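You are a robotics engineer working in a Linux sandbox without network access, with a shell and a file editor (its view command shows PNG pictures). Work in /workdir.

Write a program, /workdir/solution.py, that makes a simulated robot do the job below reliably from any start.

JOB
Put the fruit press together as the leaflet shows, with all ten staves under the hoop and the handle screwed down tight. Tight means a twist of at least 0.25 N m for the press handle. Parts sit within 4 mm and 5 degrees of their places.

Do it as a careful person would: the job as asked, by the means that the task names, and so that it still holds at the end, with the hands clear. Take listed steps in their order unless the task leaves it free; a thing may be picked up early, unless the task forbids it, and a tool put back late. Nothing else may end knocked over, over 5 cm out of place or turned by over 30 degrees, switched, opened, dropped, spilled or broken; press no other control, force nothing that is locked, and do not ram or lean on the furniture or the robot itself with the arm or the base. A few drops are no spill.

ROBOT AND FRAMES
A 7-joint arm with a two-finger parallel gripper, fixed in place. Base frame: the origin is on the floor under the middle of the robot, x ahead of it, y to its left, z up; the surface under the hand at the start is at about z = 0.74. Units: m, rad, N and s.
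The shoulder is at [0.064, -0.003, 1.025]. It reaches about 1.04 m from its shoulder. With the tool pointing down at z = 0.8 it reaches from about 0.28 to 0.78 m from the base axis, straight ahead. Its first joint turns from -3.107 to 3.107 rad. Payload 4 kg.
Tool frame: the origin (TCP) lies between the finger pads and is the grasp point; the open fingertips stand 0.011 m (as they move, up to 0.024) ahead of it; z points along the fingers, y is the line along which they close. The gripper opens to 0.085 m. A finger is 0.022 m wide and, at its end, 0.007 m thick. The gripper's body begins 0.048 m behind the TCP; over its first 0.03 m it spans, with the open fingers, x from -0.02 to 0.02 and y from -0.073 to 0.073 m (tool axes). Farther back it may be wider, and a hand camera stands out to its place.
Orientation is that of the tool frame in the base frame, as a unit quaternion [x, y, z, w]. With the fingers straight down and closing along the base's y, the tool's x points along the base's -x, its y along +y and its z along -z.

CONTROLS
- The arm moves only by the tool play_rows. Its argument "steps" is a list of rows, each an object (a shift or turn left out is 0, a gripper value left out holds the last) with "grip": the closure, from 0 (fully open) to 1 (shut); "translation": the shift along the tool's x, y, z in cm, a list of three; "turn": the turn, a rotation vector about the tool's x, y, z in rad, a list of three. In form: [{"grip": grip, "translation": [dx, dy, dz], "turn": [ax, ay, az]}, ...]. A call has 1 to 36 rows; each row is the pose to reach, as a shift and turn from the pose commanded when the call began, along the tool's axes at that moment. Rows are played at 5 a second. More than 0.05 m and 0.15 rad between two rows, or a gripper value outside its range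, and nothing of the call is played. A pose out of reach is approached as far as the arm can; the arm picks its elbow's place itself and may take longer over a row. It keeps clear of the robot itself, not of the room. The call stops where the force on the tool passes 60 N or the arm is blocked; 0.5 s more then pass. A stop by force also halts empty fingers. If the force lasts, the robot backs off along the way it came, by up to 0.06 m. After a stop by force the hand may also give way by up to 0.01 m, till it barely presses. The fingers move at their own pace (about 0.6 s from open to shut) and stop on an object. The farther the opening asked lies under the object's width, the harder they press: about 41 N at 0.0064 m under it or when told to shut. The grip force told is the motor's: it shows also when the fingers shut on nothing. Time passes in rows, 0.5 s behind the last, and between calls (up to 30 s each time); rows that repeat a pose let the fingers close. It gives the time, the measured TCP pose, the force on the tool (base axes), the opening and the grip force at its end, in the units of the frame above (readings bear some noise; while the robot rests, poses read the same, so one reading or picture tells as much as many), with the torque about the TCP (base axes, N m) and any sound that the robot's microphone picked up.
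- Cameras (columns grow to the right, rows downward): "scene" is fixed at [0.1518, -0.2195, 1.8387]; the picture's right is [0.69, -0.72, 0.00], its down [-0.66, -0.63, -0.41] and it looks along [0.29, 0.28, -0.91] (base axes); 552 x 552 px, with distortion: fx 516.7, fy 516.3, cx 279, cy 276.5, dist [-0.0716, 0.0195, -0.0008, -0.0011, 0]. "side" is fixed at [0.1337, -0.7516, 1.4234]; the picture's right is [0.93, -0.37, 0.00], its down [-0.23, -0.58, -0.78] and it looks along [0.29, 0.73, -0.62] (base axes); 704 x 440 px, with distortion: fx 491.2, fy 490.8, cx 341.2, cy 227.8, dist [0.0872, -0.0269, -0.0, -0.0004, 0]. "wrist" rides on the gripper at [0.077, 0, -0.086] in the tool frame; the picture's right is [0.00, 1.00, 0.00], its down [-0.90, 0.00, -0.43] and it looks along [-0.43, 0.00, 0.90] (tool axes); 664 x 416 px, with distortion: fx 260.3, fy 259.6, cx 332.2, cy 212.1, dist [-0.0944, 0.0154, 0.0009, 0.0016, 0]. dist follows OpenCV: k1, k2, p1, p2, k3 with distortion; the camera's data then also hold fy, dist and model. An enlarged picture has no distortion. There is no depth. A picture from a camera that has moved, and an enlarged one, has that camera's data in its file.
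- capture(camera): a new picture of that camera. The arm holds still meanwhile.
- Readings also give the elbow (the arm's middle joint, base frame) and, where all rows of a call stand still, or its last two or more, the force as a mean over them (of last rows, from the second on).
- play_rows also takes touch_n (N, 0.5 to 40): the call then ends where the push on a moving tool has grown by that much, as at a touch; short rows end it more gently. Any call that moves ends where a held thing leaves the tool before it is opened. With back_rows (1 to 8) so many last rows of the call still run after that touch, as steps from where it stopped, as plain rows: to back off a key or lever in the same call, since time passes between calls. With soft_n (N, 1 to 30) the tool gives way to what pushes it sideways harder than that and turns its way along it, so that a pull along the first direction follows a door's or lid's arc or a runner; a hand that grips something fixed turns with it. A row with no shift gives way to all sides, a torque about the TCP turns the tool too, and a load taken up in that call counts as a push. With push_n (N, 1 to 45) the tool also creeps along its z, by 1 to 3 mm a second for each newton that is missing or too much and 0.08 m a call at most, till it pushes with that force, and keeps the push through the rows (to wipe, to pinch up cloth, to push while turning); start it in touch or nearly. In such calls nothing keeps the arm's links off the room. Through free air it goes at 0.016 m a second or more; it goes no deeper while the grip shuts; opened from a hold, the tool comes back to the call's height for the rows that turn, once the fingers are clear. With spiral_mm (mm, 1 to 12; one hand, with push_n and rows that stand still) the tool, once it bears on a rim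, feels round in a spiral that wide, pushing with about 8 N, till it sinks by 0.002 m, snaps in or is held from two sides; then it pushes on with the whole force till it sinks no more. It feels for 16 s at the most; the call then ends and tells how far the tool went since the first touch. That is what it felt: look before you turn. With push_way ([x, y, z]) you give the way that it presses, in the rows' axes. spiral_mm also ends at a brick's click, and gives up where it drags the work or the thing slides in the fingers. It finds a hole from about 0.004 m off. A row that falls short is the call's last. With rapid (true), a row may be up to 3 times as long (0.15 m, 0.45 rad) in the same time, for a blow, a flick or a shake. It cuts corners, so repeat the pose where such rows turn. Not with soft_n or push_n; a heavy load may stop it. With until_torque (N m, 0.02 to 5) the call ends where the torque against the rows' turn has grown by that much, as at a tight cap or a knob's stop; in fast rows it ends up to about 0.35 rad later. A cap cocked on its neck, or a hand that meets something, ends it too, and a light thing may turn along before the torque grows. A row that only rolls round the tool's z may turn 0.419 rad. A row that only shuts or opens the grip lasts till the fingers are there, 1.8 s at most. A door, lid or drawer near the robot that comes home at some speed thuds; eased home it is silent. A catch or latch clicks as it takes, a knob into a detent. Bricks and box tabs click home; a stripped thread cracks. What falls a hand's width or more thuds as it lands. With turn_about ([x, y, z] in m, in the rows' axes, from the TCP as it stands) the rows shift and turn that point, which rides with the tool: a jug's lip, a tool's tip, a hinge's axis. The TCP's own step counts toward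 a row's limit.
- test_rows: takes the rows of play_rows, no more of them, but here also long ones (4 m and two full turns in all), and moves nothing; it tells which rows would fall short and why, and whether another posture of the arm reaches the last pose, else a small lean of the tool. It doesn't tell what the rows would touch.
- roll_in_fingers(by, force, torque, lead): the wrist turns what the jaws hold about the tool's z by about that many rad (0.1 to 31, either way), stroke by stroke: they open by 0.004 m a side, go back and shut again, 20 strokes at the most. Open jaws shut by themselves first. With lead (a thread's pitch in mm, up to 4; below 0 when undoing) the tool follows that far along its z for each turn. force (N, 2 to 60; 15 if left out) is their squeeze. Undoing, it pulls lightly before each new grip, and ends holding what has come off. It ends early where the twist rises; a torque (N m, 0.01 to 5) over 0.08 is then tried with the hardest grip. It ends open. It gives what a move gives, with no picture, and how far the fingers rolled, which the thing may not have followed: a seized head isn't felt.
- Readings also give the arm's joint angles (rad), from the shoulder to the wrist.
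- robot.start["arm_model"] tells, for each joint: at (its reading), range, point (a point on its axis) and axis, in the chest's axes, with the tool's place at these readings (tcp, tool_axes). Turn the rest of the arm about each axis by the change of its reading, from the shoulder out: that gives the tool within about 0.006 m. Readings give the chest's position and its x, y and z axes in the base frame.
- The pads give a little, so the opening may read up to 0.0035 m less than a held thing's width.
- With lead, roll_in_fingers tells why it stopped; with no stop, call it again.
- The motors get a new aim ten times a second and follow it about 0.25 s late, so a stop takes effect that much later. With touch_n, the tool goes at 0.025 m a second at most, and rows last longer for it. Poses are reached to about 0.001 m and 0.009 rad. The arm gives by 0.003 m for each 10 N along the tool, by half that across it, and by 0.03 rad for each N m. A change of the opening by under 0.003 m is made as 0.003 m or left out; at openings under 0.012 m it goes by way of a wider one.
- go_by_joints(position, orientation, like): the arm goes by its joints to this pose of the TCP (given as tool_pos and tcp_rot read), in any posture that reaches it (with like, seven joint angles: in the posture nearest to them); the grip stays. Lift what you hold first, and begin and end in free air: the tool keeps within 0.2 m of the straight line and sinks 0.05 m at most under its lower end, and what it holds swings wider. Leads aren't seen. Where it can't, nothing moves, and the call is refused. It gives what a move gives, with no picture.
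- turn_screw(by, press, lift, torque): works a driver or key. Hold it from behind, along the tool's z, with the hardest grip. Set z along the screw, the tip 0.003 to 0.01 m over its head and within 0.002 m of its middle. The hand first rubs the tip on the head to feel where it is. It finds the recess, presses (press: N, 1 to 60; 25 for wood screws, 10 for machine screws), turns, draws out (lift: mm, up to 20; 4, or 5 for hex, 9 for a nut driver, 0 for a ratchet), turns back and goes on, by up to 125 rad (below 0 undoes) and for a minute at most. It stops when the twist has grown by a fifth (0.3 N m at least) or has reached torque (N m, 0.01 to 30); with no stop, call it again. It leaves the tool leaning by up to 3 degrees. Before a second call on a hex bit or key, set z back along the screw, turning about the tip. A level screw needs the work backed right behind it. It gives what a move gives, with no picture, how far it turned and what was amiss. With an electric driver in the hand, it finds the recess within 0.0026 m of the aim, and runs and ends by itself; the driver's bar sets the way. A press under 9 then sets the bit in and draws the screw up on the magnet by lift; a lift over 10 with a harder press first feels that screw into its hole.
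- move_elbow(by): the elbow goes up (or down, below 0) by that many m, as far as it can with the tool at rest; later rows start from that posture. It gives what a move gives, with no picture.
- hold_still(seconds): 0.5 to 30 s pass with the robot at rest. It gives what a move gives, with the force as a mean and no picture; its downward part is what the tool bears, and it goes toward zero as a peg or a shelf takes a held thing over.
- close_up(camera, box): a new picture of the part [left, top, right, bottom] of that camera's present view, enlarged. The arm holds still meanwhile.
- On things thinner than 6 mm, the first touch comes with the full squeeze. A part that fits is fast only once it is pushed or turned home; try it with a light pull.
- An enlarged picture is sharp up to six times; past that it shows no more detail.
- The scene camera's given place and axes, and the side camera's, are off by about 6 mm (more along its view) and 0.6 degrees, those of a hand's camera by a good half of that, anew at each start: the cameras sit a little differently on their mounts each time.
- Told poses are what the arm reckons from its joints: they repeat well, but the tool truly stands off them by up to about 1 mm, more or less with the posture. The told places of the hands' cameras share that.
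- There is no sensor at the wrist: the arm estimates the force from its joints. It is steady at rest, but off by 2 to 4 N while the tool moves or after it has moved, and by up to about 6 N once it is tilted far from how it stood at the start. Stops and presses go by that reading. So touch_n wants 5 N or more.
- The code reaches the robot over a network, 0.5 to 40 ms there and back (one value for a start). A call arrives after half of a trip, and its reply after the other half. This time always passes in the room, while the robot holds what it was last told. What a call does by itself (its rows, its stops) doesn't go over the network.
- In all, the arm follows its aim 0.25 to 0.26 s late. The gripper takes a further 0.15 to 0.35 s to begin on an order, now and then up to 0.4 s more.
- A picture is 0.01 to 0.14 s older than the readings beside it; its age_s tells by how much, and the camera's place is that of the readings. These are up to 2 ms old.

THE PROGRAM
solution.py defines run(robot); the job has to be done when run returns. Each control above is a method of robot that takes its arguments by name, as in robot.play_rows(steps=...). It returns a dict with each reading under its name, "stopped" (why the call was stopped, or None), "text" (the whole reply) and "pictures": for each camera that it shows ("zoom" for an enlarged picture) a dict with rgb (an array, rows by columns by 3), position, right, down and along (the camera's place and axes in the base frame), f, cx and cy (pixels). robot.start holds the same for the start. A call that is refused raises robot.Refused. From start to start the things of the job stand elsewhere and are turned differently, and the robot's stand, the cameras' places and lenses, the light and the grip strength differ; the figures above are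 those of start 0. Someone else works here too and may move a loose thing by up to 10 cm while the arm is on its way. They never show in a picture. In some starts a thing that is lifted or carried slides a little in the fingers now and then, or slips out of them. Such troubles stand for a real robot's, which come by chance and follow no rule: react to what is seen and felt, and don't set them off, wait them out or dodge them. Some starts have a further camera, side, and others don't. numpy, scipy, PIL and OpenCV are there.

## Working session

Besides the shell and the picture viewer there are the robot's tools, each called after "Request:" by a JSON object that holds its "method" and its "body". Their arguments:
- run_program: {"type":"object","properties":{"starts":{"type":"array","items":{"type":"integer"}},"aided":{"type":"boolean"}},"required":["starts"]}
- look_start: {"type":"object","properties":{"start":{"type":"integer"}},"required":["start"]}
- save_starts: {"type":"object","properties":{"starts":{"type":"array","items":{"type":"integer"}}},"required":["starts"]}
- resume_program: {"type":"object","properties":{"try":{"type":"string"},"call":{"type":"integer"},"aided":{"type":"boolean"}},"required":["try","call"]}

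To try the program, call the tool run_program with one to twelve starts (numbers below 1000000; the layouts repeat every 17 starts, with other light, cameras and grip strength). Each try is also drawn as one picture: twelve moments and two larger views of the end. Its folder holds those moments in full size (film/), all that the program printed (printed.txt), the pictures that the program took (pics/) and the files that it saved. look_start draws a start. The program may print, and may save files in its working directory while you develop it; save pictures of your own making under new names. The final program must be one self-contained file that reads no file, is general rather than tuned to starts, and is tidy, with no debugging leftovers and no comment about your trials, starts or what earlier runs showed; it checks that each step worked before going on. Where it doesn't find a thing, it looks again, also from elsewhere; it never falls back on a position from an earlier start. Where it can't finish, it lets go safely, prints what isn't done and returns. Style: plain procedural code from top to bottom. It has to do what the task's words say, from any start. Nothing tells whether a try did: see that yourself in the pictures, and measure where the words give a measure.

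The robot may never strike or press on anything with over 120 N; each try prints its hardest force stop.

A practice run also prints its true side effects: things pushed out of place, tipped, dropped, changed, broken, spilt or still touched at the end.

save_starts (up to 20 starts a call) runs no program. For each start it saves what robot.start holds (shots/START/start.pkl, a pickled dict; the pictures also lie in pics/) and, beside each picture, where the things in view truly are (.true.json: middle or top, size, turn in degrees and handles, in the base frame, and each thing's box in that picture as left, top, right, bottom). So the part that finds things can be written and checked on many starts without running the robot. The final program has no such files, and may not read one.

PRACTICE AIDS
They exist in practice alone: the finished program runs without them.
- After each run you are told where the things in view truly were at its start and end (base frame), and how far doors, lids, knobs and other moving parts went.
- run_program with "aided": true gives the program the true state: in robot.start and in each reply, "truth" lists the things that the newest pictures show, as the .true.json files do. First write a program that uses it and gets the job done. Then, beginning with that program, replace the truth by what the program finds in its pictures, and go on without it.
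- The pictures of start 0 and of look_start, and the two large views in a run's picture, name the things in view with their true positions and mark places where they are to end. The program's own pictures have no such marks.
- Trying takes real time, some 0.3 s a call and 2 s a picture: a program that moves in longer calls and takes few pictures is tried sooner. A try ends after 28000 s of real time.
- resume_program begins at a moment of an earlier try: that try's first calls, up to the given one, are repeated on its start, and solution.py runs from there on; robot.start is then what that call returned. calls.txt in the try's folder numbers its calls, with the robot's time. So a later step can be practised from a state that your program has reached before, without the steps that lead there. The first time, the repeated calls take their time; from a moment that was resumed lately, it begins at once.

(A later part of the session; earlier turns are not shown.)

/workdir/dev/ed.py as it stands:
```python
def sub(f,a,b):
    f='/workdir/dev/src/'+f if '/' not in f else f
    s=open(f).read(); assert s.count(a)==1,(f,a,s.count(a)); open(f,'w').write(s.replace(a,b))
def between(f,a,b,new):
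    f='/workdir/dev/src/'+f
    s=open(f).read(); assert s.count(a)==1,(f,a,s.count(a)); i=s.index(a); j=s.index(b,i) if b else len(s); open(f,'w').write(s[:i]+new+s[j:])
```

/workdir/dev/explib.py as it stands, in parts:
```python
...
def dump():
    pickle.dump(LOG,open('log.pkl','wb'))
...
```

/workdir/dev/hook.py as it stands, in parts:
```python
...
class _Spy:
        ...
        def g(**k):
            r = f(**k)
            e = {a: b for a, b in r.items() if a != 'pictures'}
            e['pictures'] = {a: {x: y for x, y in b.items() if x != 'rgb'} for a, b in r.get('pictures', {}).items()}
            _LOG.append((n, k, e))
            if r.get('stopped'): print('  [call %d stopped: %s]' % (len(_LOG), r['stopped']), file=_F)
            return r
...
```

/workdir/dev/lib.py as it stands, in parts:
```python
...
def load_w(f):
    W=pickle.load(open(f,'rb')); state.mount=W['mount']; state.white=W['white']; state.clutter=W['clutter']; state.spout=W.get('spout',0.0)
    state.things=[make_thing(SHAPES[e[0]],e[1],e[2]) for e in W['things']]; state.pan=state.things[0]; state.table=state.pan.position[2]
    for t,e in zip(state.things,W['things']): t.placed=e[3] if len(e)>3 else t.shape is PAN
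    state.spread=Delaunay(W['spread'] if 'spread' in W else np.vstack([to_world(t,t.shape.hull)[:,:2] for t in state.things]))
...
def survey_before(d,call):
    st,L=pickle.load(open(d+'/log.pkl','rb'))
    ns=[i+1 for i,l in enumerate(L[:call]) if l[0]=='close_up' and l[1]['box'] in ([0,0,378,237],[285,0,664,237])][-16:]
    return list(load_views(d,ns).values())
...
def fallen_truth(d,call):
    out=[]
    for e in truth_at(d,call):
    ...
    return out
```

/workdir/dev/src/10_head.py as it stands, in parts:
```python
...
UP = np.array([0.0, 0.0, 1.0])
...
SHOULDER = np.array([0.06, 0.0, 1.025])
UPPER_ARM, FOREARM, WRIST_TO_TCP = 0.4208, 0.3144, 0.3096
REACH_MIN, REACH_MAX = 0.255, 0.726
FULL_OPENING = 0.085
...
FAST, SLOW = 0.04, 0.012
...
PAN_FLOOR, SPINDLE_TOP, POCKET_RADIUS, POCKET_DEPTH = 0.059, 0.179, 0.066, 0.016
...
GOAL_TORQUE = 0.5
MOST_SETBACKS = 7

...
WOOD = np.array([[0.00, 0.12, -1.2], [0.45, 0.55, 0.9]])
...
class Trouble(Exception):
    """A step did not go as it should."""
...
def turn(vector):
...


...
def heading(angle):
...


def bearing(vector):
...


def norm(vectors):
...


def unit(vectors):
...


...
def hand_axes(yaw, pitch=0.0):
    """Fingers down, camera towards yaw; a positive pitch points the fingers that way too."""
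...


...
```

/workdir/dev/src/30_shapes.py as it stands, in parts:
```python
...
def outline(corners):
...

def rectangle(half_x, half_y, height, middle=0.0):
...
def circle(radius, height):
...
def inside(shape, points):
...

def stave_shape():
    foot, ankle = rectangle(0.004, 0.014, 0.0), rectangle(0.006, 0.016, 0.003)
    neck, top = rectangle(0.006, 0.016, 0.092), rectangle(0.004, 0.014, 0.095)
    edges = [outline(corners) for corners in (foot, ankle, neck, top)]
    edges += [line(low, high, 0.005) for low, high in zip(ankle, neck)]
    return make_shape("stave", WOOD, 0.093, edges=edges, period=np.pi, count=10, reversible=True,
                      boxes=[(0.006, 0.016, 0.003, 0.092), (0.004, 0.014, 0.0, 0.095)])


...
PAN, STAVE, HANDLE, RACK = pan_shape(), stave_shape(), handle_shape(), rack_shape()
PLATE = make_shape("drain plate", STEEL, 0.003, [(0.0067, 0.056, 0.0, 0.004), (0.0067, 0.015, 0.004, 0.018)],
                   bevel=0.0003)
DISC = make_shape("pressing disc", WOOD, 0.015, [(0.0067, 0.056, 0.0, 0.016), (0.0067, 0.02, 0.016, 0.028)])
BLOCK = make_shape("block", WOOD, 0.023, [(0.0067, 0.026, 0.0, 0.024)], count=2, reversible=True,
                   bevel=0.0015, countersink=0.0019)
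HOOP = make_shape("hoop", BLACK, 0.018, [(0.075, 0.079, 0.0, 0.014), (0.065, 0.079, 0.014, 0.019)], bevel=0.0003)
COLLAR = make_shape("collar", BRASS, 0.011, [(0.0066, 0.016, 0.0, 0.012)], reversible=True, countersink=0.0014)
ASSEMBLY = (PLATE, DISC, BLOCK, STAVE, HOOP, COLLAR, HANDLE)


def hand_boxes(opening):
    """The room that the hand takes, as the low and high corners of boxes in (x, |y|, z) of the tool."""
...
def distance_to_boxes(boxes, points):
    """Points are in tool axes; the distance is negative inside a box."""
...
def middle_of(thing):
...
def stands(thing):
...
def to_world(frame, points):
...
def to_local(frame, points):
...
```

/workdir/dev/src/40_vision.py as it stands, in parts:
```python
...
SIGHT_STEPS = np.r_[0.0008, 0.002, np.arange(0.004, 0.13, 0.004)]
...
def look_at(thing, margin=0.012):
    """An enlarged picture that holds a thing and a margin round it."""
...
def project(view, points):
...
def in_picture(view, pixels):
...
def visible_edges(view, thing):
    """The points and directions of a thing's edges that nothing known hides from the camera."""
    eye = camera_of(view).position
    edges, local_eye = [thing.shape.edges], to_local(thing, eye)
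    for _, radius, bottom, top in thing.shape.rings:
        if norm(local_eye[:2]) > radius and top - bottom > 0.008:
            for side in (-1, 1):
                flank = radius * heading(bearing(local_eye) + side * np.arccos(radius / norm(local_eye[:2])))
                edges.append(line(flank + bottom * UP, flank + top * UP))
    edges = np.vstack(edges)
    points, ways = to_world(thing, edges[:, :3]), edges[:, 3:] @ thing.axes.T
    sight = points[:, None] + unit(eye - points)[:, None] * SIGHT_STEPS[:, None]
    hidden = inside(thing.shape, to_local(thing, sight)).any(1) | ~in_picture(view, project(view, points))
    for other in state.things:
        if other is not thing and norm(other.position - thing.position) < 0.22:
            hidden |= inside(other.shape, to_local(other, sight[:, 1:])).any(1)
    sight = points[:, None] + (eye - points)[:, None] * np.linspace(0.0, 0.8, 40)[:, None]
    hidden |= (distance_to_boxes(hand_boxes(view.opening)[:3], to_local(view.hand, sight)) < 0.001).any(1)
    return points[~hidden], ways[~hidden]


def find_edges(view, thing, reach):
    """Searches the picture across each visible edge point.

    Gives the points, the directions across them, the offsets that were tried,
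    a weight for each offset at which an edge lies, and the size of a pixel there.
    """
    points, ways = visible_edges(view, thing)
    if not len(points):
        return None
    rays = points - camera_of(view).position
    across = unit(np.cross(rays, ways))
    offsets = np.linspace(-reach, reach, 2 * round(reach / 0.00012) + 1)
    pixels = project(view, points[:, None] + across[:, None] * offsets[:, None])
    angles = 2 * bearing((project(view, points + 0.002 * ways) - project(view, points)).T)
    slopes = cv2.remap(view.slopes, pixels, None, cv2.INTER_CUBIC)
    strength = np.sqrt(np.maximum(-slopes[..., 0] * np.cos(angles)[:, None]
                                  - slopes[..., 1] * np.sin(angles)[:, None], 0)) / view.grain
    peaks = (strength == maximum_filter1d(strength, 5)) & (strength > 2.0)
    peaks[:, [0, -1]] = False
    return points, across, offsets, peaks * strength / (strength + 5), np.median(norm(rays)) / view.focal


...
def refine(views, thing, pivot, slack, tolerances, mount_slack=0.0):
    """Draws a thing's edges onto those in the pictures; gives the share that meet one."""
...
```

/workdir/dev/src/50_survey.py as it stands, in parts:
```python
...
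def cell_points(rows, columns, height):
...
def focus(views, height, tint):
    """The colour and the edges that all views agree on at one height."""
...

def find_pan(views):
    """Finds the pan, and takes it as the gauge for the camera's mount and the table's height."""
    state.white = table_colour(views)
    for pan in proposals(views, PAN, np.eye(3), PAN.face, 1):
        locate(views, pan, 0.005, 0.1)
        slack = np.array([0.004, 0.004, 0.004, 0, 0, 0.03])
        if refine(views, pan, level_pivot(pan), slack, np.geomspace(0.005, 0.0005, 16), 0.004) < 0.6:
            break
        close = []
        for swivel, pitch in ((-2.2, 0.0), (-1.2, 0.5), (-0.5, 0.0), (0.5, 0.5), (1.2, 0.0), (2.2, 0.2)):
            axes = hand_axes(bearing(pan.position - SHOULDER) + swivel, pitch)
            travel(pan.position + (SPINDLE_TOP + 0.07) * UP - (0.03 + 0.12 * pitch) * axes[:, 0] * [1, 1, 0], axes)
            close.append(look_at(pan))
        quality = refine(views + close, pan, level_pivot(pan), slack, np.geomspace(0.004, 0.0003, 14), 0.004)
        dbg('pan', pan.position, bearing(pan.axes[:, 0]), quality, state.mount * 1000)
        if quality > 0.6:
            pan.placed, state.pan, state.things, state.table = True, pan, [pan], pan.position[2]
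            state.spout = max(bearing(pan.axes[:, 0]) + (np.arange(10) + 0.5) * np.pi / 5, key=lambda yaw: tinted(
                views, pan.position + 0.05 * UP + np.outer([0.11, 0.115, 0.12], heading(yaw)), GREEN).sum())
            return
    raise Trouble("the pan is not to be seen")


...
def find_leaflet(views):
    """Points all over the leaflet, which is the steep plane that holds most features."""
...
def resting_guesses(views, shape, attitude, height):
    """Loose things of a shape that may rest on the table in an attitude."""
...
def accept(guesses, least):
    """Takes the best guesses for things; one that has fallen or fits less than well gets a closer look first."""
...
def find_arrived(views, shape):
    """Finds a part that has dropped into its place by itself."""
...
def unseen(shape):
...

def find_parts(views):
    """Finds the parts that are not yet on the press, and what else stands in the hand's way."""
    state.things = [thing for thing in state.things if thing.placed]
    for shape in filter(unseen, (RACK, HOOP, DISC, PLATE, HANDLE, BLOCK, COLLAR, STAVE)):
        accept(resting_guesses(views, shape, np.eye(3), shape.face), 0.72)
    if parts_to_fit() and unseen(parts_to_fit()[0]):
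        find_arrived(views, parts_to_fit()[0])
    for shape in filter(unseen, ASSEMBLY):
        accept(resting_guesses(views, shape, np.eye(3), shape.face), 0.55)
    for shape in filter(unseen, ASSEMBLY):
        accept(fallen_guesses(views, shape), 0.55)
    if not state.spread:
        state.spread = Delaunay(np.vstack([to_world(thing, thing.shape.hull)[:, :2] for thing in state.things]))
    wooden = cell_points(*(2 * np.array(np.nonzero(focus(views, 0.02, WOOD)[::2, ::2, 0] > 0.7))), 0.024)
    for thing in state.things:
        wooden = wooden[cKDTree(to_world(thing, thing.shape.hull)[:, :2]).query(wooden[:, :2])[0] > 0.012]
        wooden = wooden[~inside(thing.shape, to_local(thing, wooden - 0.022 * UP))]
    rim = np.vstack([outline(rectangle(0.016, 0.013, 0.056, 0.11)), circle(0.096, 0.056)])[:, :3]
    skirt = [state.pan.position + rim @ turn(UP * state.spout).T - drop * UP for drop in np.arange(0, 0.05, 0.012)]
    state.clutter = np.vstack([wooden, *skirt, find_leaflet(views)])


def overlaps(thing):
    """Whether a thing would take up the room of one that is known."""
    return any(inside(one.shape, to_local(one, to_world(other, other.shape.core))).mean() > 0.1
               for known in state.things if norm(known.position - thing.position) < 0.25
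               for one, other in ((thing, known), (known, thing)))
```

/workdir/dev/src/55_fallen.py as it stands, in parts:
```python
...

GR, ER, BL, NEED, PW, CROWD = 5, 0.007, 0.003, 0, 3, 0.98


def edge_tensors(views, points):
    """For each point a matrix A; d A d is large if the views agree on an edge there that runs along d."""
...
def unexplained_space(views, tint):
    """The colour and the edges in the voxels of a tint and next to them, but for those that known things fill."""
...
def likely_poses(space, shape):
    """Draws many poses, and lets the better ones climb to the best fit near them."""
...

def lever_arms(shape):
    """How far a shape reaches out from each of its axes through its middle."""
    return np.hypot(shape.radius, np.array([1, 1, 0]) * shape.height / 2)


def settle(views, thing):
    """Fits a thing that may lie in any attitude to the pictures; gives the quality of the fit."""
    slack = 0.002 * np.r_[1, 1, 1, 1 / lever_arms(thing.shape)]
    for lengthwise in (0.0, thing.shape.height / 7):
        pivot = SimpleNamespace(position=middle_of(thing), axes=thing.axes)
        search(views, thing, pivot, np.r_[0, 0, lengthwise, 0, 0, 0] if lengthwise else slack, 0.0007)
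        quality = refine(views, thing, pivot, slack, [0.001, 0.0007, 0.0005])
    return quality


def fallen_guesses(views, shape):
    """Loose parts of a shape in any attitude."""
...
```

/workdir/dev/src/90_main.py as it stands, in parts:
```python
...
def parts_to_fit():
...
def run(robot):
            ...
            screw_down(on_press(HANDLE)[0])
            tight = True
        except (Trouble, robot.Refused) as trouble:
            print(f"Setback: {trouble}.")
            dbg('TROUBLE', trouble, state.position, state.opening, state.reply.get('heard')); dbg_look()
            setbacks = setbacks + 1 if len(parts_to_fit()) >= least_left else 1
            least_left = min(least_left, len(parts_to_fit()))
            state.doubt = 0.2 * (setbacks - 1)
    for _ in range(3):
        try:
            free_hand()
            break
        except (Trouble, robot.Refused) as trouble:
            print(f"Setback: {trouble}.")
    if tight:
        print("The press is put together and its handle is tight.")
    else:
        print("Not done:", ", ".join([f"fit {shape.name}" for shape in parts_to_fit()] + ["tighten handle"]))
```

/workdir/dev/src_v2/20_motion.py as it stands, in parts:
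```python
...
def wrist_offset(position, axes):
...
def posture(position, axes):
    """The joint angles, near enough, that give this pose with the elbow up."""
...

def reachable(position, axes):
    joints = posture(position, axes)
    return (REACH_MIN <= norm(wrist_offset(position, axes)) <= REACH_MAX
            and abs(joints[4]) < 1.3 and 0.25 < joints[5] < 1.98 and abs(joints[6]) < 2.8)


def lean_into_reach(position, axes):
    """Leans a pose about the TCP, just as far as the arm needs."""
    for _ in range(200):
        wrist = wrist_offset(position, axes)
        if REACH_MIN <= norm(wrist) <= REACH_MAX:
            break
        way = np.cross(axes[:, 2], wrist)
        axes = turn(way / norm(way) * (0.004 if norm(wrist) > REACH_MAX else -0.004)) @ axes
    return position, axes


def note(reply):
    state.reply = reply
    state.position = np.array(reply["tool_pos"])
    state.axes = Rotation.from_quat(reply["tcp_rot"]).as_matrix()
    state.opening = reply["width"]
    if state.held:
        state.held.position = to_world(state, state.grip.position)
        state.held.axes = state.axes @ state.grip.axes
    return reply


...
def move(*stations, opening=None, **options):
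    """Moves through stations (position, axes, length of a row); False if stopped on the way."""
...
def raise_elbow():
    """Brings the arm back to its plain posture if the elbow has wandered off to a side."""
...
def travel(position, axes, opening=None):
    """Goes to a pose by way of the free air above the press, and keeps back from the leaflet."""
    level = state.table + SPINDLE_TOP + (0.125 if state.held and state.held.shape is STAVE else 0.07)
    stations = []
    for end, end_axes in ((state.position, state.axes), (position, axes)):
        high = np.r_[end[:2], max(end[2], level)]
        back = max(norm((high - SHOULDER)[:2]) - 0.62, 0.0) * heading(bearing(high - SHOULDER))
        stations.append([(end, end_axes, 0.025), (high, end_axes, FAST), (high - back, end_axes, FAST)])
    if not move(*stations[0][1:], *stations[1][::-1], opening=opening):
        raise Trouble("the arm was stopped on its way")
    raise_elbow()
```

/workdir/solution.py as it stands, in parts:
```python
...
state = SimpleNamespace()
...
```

```bash
cd /workdir/dev && python3 - <<'EOF'
from ed import *
between('40_vision.py','''    sight = points[:, None] + unit(eye''','''def find_edges''','''    shown = in_picture(view, project(view, points))
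    points, ways = points[shown], ways[shown]
    if not len(points):
        return points, ways
    sight = points[:, None] + unit(eye - points)[:, None] * SIGHT_STEPS[:, None]
    hidden, spine = inside(thing.shape, to_local(thing, sight)).any(1), sight.mean(0)
    for other in state.things:
        room = lever_arms(other.shape)[0] + 2 * lever_arms(thing.shape)[0]
        if other is not thing and norm(spine - middle_of(other)).min() < room:
            hidden |= inside(other.shape, to_local(other, sight[:, 1:])).any(1)
    if project(view, points)[:, 1].max() > view.finger_row:
        sight = points[:, None] + (eye - points)[:, None] * np.linspace(0.0, 0.8, 40)[:, None]
        hidden |= (distance_to_boxes(hand_boxes(view.opening)[:3], to_local(view.hand, sight)) < 0.001).any(1)
    return points[~hidden], ways[~hidden]


''')
sub('40_vision.py','if project(view, points)[:, 1].max() > view.finger_row:','if project(view, points)[:, 1].max() > project(view, to_world(view.hand, np.array([0.02, 0.0, 0.03])))[1]:')
between('55_fallen.py','def lever_arms(','def settle(','')
sub('30_shapes.py','def stave_shape(','''def lever_arms(shape):
    """How far a shape reaches out from each of its axes through its middle."""
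    return np.hypot(shape.radius, np.array([1, 1, 0]) * shape.height / 2)


def stave_shape(''')
sub('50_survey.py','''    """Whether a thing would take up the room of one that is known."""
    return any(''','''    """Whether a thing would take up the room of the table or of a known thing."""
    return to_world(thing, thing.shape.core)[:, 2].min() < state.table - 0.006 or any(
        ''')
sub('50_survey.py','''        inside(one.shape, to_local(one, to_world(other, other.shape.core))).mean() > 0.1
               for known in state.things if norm(known.position - thing.position) < 0.25
               for one''','''        inside(one.shape, to_local(one, to_world(other, other.shape.core))).mean() > 0.1
        for known in state.things if norm(known.position - thing.position) < 0.25
        for one''')
EOF
cat > /tmp/f7.py <<'EOF'
exec(open('/workdir/dev/lib.py').read())
import sys,resource
def dbg(*a): pass
CASES=[('016_start103',230,BLOCK),('016_start107',600,STAVE),('016_start107',933,STAVE),('016_start102',284,BLOCK)]
for i in eval(sys.argv[1]):
    r,w,sh=CASES[i]; d='/workdir/runs/'+r
    load_w(d+f'/world_{w}.pkl'); V=survey_before(d,w); F=[f for f in fallen_truth(d,w) if f[0] is sh]
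    state.things=[t for t in state.things if t.placed or stands(t) or t.shape is STAVE]
    F=[f for f in F if all(norm(middle_of(t)-f[1])>0.01 for t in state.things)]
    for GR,ER,BL,NEED in [(5,.007,.003,0),(5,.007,.003,.5),(3,.007,.003,.5),(2,.007,.003,.5),(3,.005,.003,.5),(3,.007,.002,.5)]:
        sp=unexplained_space(V,sh.tint); G=likely_poses(sp,sh)
        print(r,w,GR,ER,BL,NEED,[[(k,round(float(g.score),3)) for k,g in enumerate(G) if norm(middle_of(g)-c)<0.007][:1] for _,c,_ in F],[(k,round(float(g.score),3),tuple(np.round(middle_of(g),2).tolist())) for k,g in enumerate(G) if all(norm(middle_of(g)-c)>0.035 for _,c,_ in F)][:1],flush=True)
EOF
(python3 /tmp/f7.py 0,1 > /tmp/o1 2>&1 &  python3 /tmp/f7.py 2,3 > /tmp/o2 2>&1; wait); cat /tmp/o1 /tmp/o2
```

```text
016_start103 230 5 0.007 0.003 0 [[(5, 0.126)]] [(0, 0.17, (0.52, -0.1, 0.85))]
016_start103 230 5 0.007 0.003 0.5 [[(5, 0.13)]] [(0, 0.158, (0.52, -0.1, 0.85))]
016_start103 230 3 0.007 0.003 0.5 [[(4, 0.168)]] [(0, 0.203, (0.52, -0.1, 0.86))]
016_start103 230 2 0.007 0.003 0.5 [[(12, 0.172)]] [(0, 0.229, (0.52, -0.1, 0.86))]
016_start103 230 3 0.005 0.003 0.5 [[(5, 0.171)]] [(0, 0.225, (0.52, -0.1, 0.85))]
016_start103 230 3 0.007 0.002 0.5 [[(7, 0.165)]] [(0, 0.222, (0.52, -0.1, 0.86))]
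016_start107 600 5 0.007 0.003 0 [[(0, 0.092)]] [(1, 0.088, (0.5, 0.26, 0.77))]
016_start107 600 5 0.007 0.003 0.5 [[(0, 0.142)]] [(8, 0.087, (0.5, 0.25, 0.78))]
016_start107 600 3 0.007 0.003 0.5 [[(0, 0.155)]] [(9, 0.104, (0.5, 0.26, 0.77))]
016_start107 600 2 0.007 0.003 0.5 [[(0, 0.178)]] [(8, 0.107, (0.63, 0.72, 0.83))]
016_start107 600 3 0.005 0.003 0.5 [[(0, 0.18)]] [(6, 0.12, (0.5, 0.3, 0.77))]
016_start107 600 3 0.007 0.002 0.5 [[(0, 0.151)]] [(7, 0.109, (0.5, 0.21, 0.77))]
016_start107 933 5 0.007 0.003 0 [[(1, 0.1)], []] [(2, 0.098, (0.5, 0.26, 0.77))]
016_start107 933 5 0.007 0.003 0.5 [[(1, 0.148)], [(0, 0.167)]] [(12, 0.099, (0.51, -0.18, 0.79))]
016_start107 933 3 0.007 0.003 0.5 [[(2, 0.179)], [(3, 0.166)]] [(11, 0.118, (0.51, -0.17, 0.94))]
016_start107 933 2 0.007 0.003 0.5 [[(3, 0.172)], [(1, 0.182)]] [(12, 0.127, (0.5, -0.18, 0.81))]
016_start107 933 3 0.005 0.003 0.5 [[], [(1, 0.194)]] [(12, 0.122, (0.51, -0.11, 0.81))]
016_start107 933 3 0.007 0.002 0.5 [[(4, 0.153)], [(0, 0.182)]] [(10, 0.123, (0.5, 0.26, 0.77))]
016_start102 284 5 0.007 0.003 0 [[(0, 0.17)]] [(4, 0.106, (1.05, 0.42, 0.8))]
016_start102 284 5 0.007 0.003 0.5 [[(0, 0.166)]] [(3, 0.097, (1.06, 0.43, 0.8))]
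016_start102 284 3 0.007 0.003 0.5 [[(0, 0.198)]] [(4, 0.12, (1.05, 0.42, 0.8))]
016_start102 284 2 0.007 0.003 0.5 [[(0, 0.213)]] [(5, 0.135, (0.5, -0.09, 0.86))]
016_start102 284 3 0.005 0.003 0.5 [[(0, 0.194)]] [(4, 0.121, (0.51, -0.09, 0.86))]
016_start102 284 3 0.007 0.002 0.5 [[(0, 0.209)]] [(5, 0.119, (1.05, 0.42, 0.8))]
```

```bash
cd /workdir/dev && python3 - <<'EOF'
from ed import *
sub('55_fallen.py','''GR, ER, BL, NEED, PW, CROWD = 5, 0.007, 0.003, 0, 3, 0.98


''','')
for a,b in (('GR *','3 *'),('>= NEED','> 0'),('ER *','0.007 *'),('BL *','0.003 *'),('** PW','** 3')): sub('55_fallen.py',a,b)
sub('10_head.py','''    """Leans a pose about the TCP, just as far as the arm needs."""''' if False else '''MOST_SETBACKS = 7''','''MOST_SETBACKS = 9''')
between('20_motion.py','def reachable(','def note(','''def reachable(position, axes):
    joints = posture(position, axes)
    return (REACH_MIN <= norm(wrist_offset(position, axes)) <= REACH_MAX
            and abs(joints[4]) < 1.3 and 0.25 < joints[5] < MOST_WRIST_BEND and abs(joints[6]) < 2.8)


def lean_into_reach(position, axes):
    """Leans a pose about the TCP, just as far as the arm needs."""
    for _ in range(300):
        wrist = wrist_offset(position, axes)
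        too_far = norm(wrist) > REACH_MAX or posture(position, axes)[5] > MOST_WRIST_BEND
        if not too_far and norm(wrist) >= REACH_MIN:
            break
        axes = turn(unit(np.cross(axes[:, 2], wrist)) * (0.004 if too_far else -0.004)) @ axes
    return position, axes


''')
sub('10_head.py','REACH_MIN, REACH_MAX = 0.255, 0.726','REACH_MIN, REACH_MAX, MOST_WRIST_BEND = 0.255, 0.726, 1.9')
between('20_motion.py','''    stations = []
    for end, end_axes''',None,'''    for _ in range(3):
        stations = []
        for end, end_axes in ((state.position, state.axes), (position, axes)):
            high = np.r_[end[:2], max(end[2], level)]
            back = max(norm((high - SHOULDER)[:2]) - 0.62, 0.0) * heading(bearing(high - SHOULDER))
            stations.append([(end, end_axes, 0.025), (high, end_axes, FAST), (high - back, end_axes, FAST)])
        if move(*stations[0][1:], *stations[1][::-1], opening=opening):
            raise_elbow()
            return
        if state.reply["stopped"]:
            break
    raise Trouble("the arm was stopped on its way")


''')
EOF
cat > /tmp/f8.py <<'EOF'
exec(open('/workdir/dev/lib.py').read())
def dbg(*a): pass
CASES=[('016_start103',230,BLOCK),('016_start107',600,STAVE),('016_start107',933,STAVE),('016_start102',284,BLOCK)]
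OUT=[]
for r,w,sh in CASES:
    d='/workdir/runs/'+r
    load_w(d+f'/world_{w}.pkl'); V=survey_before(d,w); F=[f for f in fallen_truth(d,w) if f[0] is sh]
    state.things=[t for t in state.things if t.placed or stands(t) or t.shape is STAVE]
    F=[f for f in F if all(norm(middle_of(t)-f[1])>0.01 for t in state.things)]
    G=likely_poses(unexplained_space(V,sh.tint),sh); t=time.time()
    for g in G: g.quality=settle(V,g)
    print('settle',time.time()-t,[round(g.quality,2) for g in G])
    for _,c,_ in F:
        g=max((g for g in G if norm(middle_of(g)-c)<0.01),key=lambda g:g.quality); state.things.append(g); print(r,w,g.quality,middle_of(g))
    map_clutter(V) if 'map_clutter' in globals() else None
    pickle.dump(dict(things=[(t.shape.name,t.position,t.axes,t.placed) for t in state.things],clutter=state.clutter,mount=state.mount,white=state.white,spout=state.spout,spread=state.spread.points),open(f'/workdir/dev/case_{r}_{w}.pkl','wb'))
EOF
python3 - <<'EOF'
from ed import *
between('50_survey.py','def find_parts(','def overlaps(','''def map_clutter(views):
    """Notes what else stands in the hand's way: the leaflet, the pan's wall and spout, and unknown wooden things."""
    wooden = cell_points(*(2 * np.array(np.nonzero(focus(views, 0.02, WOOD)[::2, ::2, 0] > 0.7))), 0.024)
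    for thing in state.things:
        wooden = wooden[cKDTree(to_world(thing, thing.shape.hull)[:, :2]).query(wooden[:, :2])[0] > 0.014]
    rim = np.vstack([outline(rectangle(0.016, 0.013, 0.056, 0.11)), circle(0.096, 0.056)])[:, :3]
    skirt = [state.pan.position + rim @ turn(UP * state.spout).T - drop * UP for drop in np.arange(0, 0.05, 0.012)]
    state.clutter = np.vstack([wooden, *skirt, find_leaflet(views)])


''')
s=open('src/55_fallen.py').read()+'''def find_fallen(views):
    """Searches for the parts that are still missing, for as long as that turns up more."""
    known = 0
    while known < len(state.things):
        known = len(state.things)
        for shape in filter(unseen, SEARCH_ORDER[:0:-1]):
            accept(fallen_guesses(views, shape), 0.55)


def find_parts(views):
    """Finds the parts that are not yet on the press, and looks into the press for any that is missing."""
    state.things = [thing for thing in state.things if thing.placed]
    for shape in filter(unseen, SEARCH_ORDER):
        accept(resting_guesses(views, shape, np.eye(3), shape.face), 0.72)
    if parts_to_fit() and unseen(parts_to_fit()[0]):
        find_arrived(views, parts_to_fit()[0])
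    for shape in filter(unseen, ASSEMBLY):
        accept(resting_guesses(views, shape, np.eye(3), shape.face), 0.55)
    find_fallen(views)
    if any(map(unseen, ASSEMBLY)):
        find_fallen(press_views(state.pan, 0.05))
    if not state.spread:
        state.spread = Delaunay(np.vstack([to_world(thing, thing.shape.hull)[:, :2] for thing in state.things]))
    map_clutter(views)


'''
open('src/55_fallen.py','w').write(s)
sub('30_shapes.py','''ASSEMBLY = (PLATE, DISC, BLOCK, STAVE, HOOP, COLLAR, HANDLE)
''','''ASSEMBLY = (PLATE, DISC, BLOCK, STAVE, HOOP, COLLAR, HANDLE)
SEARCH_ORDER = (RACK, HOOP, DISC, PLATE, HANDLE, BLOCK, COLLAR, STAVE)
''')
between('50_survey.py','''        close = []
''','''        quality = refine(views + close''','''        close = press_views(pan, 0.012)
''')
sub('50_survey.py','def find_pan(','''def press_views(pan, margin):
    """Enlarged pictures of the pan from all round."""
    views = []
    for swivel, pitch in ((-2.2, 0.0), (-1.2, 0.5), (-0.5, 0.0), (0.5, 0.5), (1.2, 0.0), (2.2, 0.2)):
        axes = hand_axes(bearing(pan.position - SHOULDER) + swivel, pitch)
        travel(pan.position + (SPINDLE_TOP + 0.058 + margin) * UP - (0.03 + 0.12 * pitch) * axes[:, 0] * [1, 1, 0],
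               axes, FULL_OPENING)
        views.append(look_at(pan, margin))
    return views


def find_pan(''')
EOF
python3 /tmp/f8.py
```

```text
settle 2.9387922286987305 [np.float64(0.4), np.float64(0.48), np.float64(0.4), np.float64(0.49), np.float64(0.41), np.float64(0.63), np.float64(0.49), np.float64(0.55), np.float64(0.38), np.float64(0.65), np.float64(0.64), np.float64(0.64), np.float64(0.51), np.float64(0.45), np.float64(0.66), np.float64(0.75), np.float64(0.76), np.float64(0.73), np.float64(0.33), np.float64(0.78), np.float64(0.68), np.float64(0.31), np.float64(0.31), np.float64(0.37)]
016_start103 230 0.6573604060913706 [0.6707 0.4549 0.7631]
settle 4.361020565032959 [np.float64(0.9), np.float64(0.9), np.float64(0.7), np.float64(0.72), np.float64(0.68), np.float64(0.49), np.float64(0.69), np.float64(0.55), np.float64(0.59), np.float64(0.42), np.float64(0.46), np.float64(0.36), np.float64(0.53), np.float64(0.44), np.float64(0.65), np.float64(0.49), np.float64(0.41), np.float64(0.51), np.float64(0.48), np.float64(0.4), np.float64(0.43), np.float64(0.41), np.float64(0.45), np.float64(0.56)]
016_start107 600 0.9032921810699589 [ 0.5329 -0.043   0.8397]
settle 4.365775108337402 [np.float64(0.85), np.float64(0.75), np.float64(0.89), np.float64(0.87), np.float64(0.79), np.float64(0.89), np.float64(0.88), np.float64(0.86), np.float64(0.75), np.float64(0.69), np.float64(0.69), np.float64(0.49), np.float64(0.59), np.float64(0.5), np.float64(0.72), np.float64(0.54), np.float64(0.38), np.float64(0.52), np.float64(0.6), np.float64(0.5), np.float64(0.53), np.float64(0.51), np.float64(0.49), np.float64(0.65)]
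016_start107 933 0.8932874354561101 [ 0.5048 -0.1807  0.8517]
016_start107 933 0.8706896551724138 [ 0.5231 -0.0418  0.8368]
settle 2.651477813720703 [np.float64(0.77), np.float64(0.76), np.float64(0.75), np.float64(0.49), np.float64(0.41), np.float64(0.41), np.float64(0.41), np.float64(0.38), np.float64(0.68), np.float64(0.55), np.float64(0.4), np.float64(0.47), np.float64(0.41), np.float64(0.38), np.float64(0.7), np.float64(0.52), np.float64(0.75), np.float64(0.48), np.float64(0.67), np.float64(0.67), np.float64(0.57), np.float64(0.77), np.float64(0.63), np.float64(0.4)]
016_start102 284 0.7713365539452496 [0.652  0.0302 0.7671]
```

```bash
cd /workdir/dev && ls -la . src && wc -l src/*
```

```text
.:
total 54572
drwxr-xr-x 5 agent agent     4096 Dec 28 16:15 .
drwxr-xr-x 7 agent agent     4096 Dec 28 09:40 ..
-rw-r--r-- 1 agent agent      775 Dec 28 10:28 begin.py
-rw-r--r-- 1 agent agent      480 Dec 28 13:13 build.py
-rw-r--r-- 1 agent agent      284 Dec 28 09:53 cal5.pkl
-rw-r--r-- 1 agent agent    60833 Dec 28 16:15 case_016_start102_284.pkl
-rw-r--r-- 1 agent agent    78898 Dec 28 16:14 case_016_start103_230.pkl
-rw-r--r-- 1 agent agent    59745 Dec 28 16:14 case_016_start107_600.pkl
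-rw-r--r-- 1 agent agent    59727 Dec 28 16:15 case_016_start107_933.pkl
-rw-r--r-- 1 agent agent      462 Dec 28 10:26 cmp.py
-rwxr-xr-x 1 agent agent      151 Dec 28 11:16 d.sh
-rw-r--r-- 1 agent agent      964 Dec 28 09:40 e1.py
-rw-r--r-- 1 agent agent     1988 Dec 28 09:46 e2.py
-rw-r--r-- 1 agent agent      605 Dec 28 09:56 e3.py
-rw-r--r-- 1 agent agent      632 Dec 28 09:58 e4.py
-rw-r--r-- 1 agent agent     1264 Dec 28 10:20 e5.py
-rw-r--r-- 1 agent agent      718 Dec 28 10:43 e6.py
-rw-r--r-- 1 agent agent      357 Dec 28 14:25 ed.py
-rw-r--r-- 1 agent agent     3575 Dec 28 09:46 explib.py
-rw-r--r-- 1 agent agent     2832 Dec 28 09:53 fit0.py
-rw-r--r-- 1 agent agent     2483 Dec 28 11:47 h1.py
-rw-r--r-- 1 agent agent     1484 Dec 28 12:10 h2.py
-rw-r--r-- 1 agent agent     1441 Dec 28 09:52 hand.py
-rw-r--r-- 1 agent agent      980 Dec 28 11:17 held.py
-rw-r--r-- 1 agent agent     2029 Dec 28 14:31 hook.py
-rw-r--r-- 1 agent agent     1506 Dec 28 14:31 inject.py
-rw-r--r-- 1 agent agent     5826 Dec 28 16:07 lib.py
-rw-r--r-- 1 agent agent     1271 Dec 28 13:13 lint.py
-rw-r--r-- 1 agent agent 55404937 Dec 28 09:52 log5.pkl
-rw-r--r-- 1 agent agent     1499 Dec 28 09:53 m1.py
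-rw-r--r-- 1 agent agent      522 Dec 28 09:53 m2.py
-rw-r--r-- 1 agent agent     2058 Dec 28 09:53 m3.py
-rw-r--r-- 1 agent agent     1160 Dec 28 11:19 mkres.py
-rw-r--r-- 1 agent agent      609 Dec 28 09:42 mont.py
-rw-r--r-- 1 agent agent    24196 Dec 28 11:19 res.py
drwxr-xr-x 2 agent agent     4096 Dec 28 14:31 src
drwxr-xr-x 2 agent agent     4096 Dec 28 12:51 src_v1
drwxr-xr-x 2 agent agent     4096 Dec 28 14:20 src_v2
-rw-r--r-- 1 agent agent    43294 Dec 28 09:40 truth.pkl

src:
total 96
drwxr-xr-x 2 agent agent  4096 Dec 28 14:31 .
drwxr-xr-x 5 agent agent  4096 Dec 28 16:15 ..
-rw-r--r-- 1 agent agent  2891 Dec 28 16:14 10_head.py
-rw-r--r-- 1 agent agent  6284 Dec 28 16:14 20_motion.py
-rw-r--r-- 1 agent agent  7833 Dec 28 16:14 30_shapes.py
-rw-r--r-- 1 agent agent  9517 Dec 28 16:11 40_vision.py
-rw-r--r-- 1 agent agent 12924 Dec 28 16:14 50_survey.py
-rw-r--r-- 1 agent agent  8629 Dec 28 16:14 55_fallen.py
-rw-r--r-- 1 agent agent  8934 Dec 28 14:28 60_plan.py
-rw-r--r-- 1 agent agent 11305 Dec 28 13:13 70_act.py
-rw-r--r-- 1 agent agent  2102 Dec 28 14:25 90_main.py
   97 src/10_head.py
  134 src/20_motion.py
  164 src/30_shapes.py
  184 src/40_vision.py
  251 src/50_survey.py
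  164 src/55_fallen.py
  170 src/60_plan.py
  233 src/70_act.py
   49 src/90_main.py
 1446 total
```

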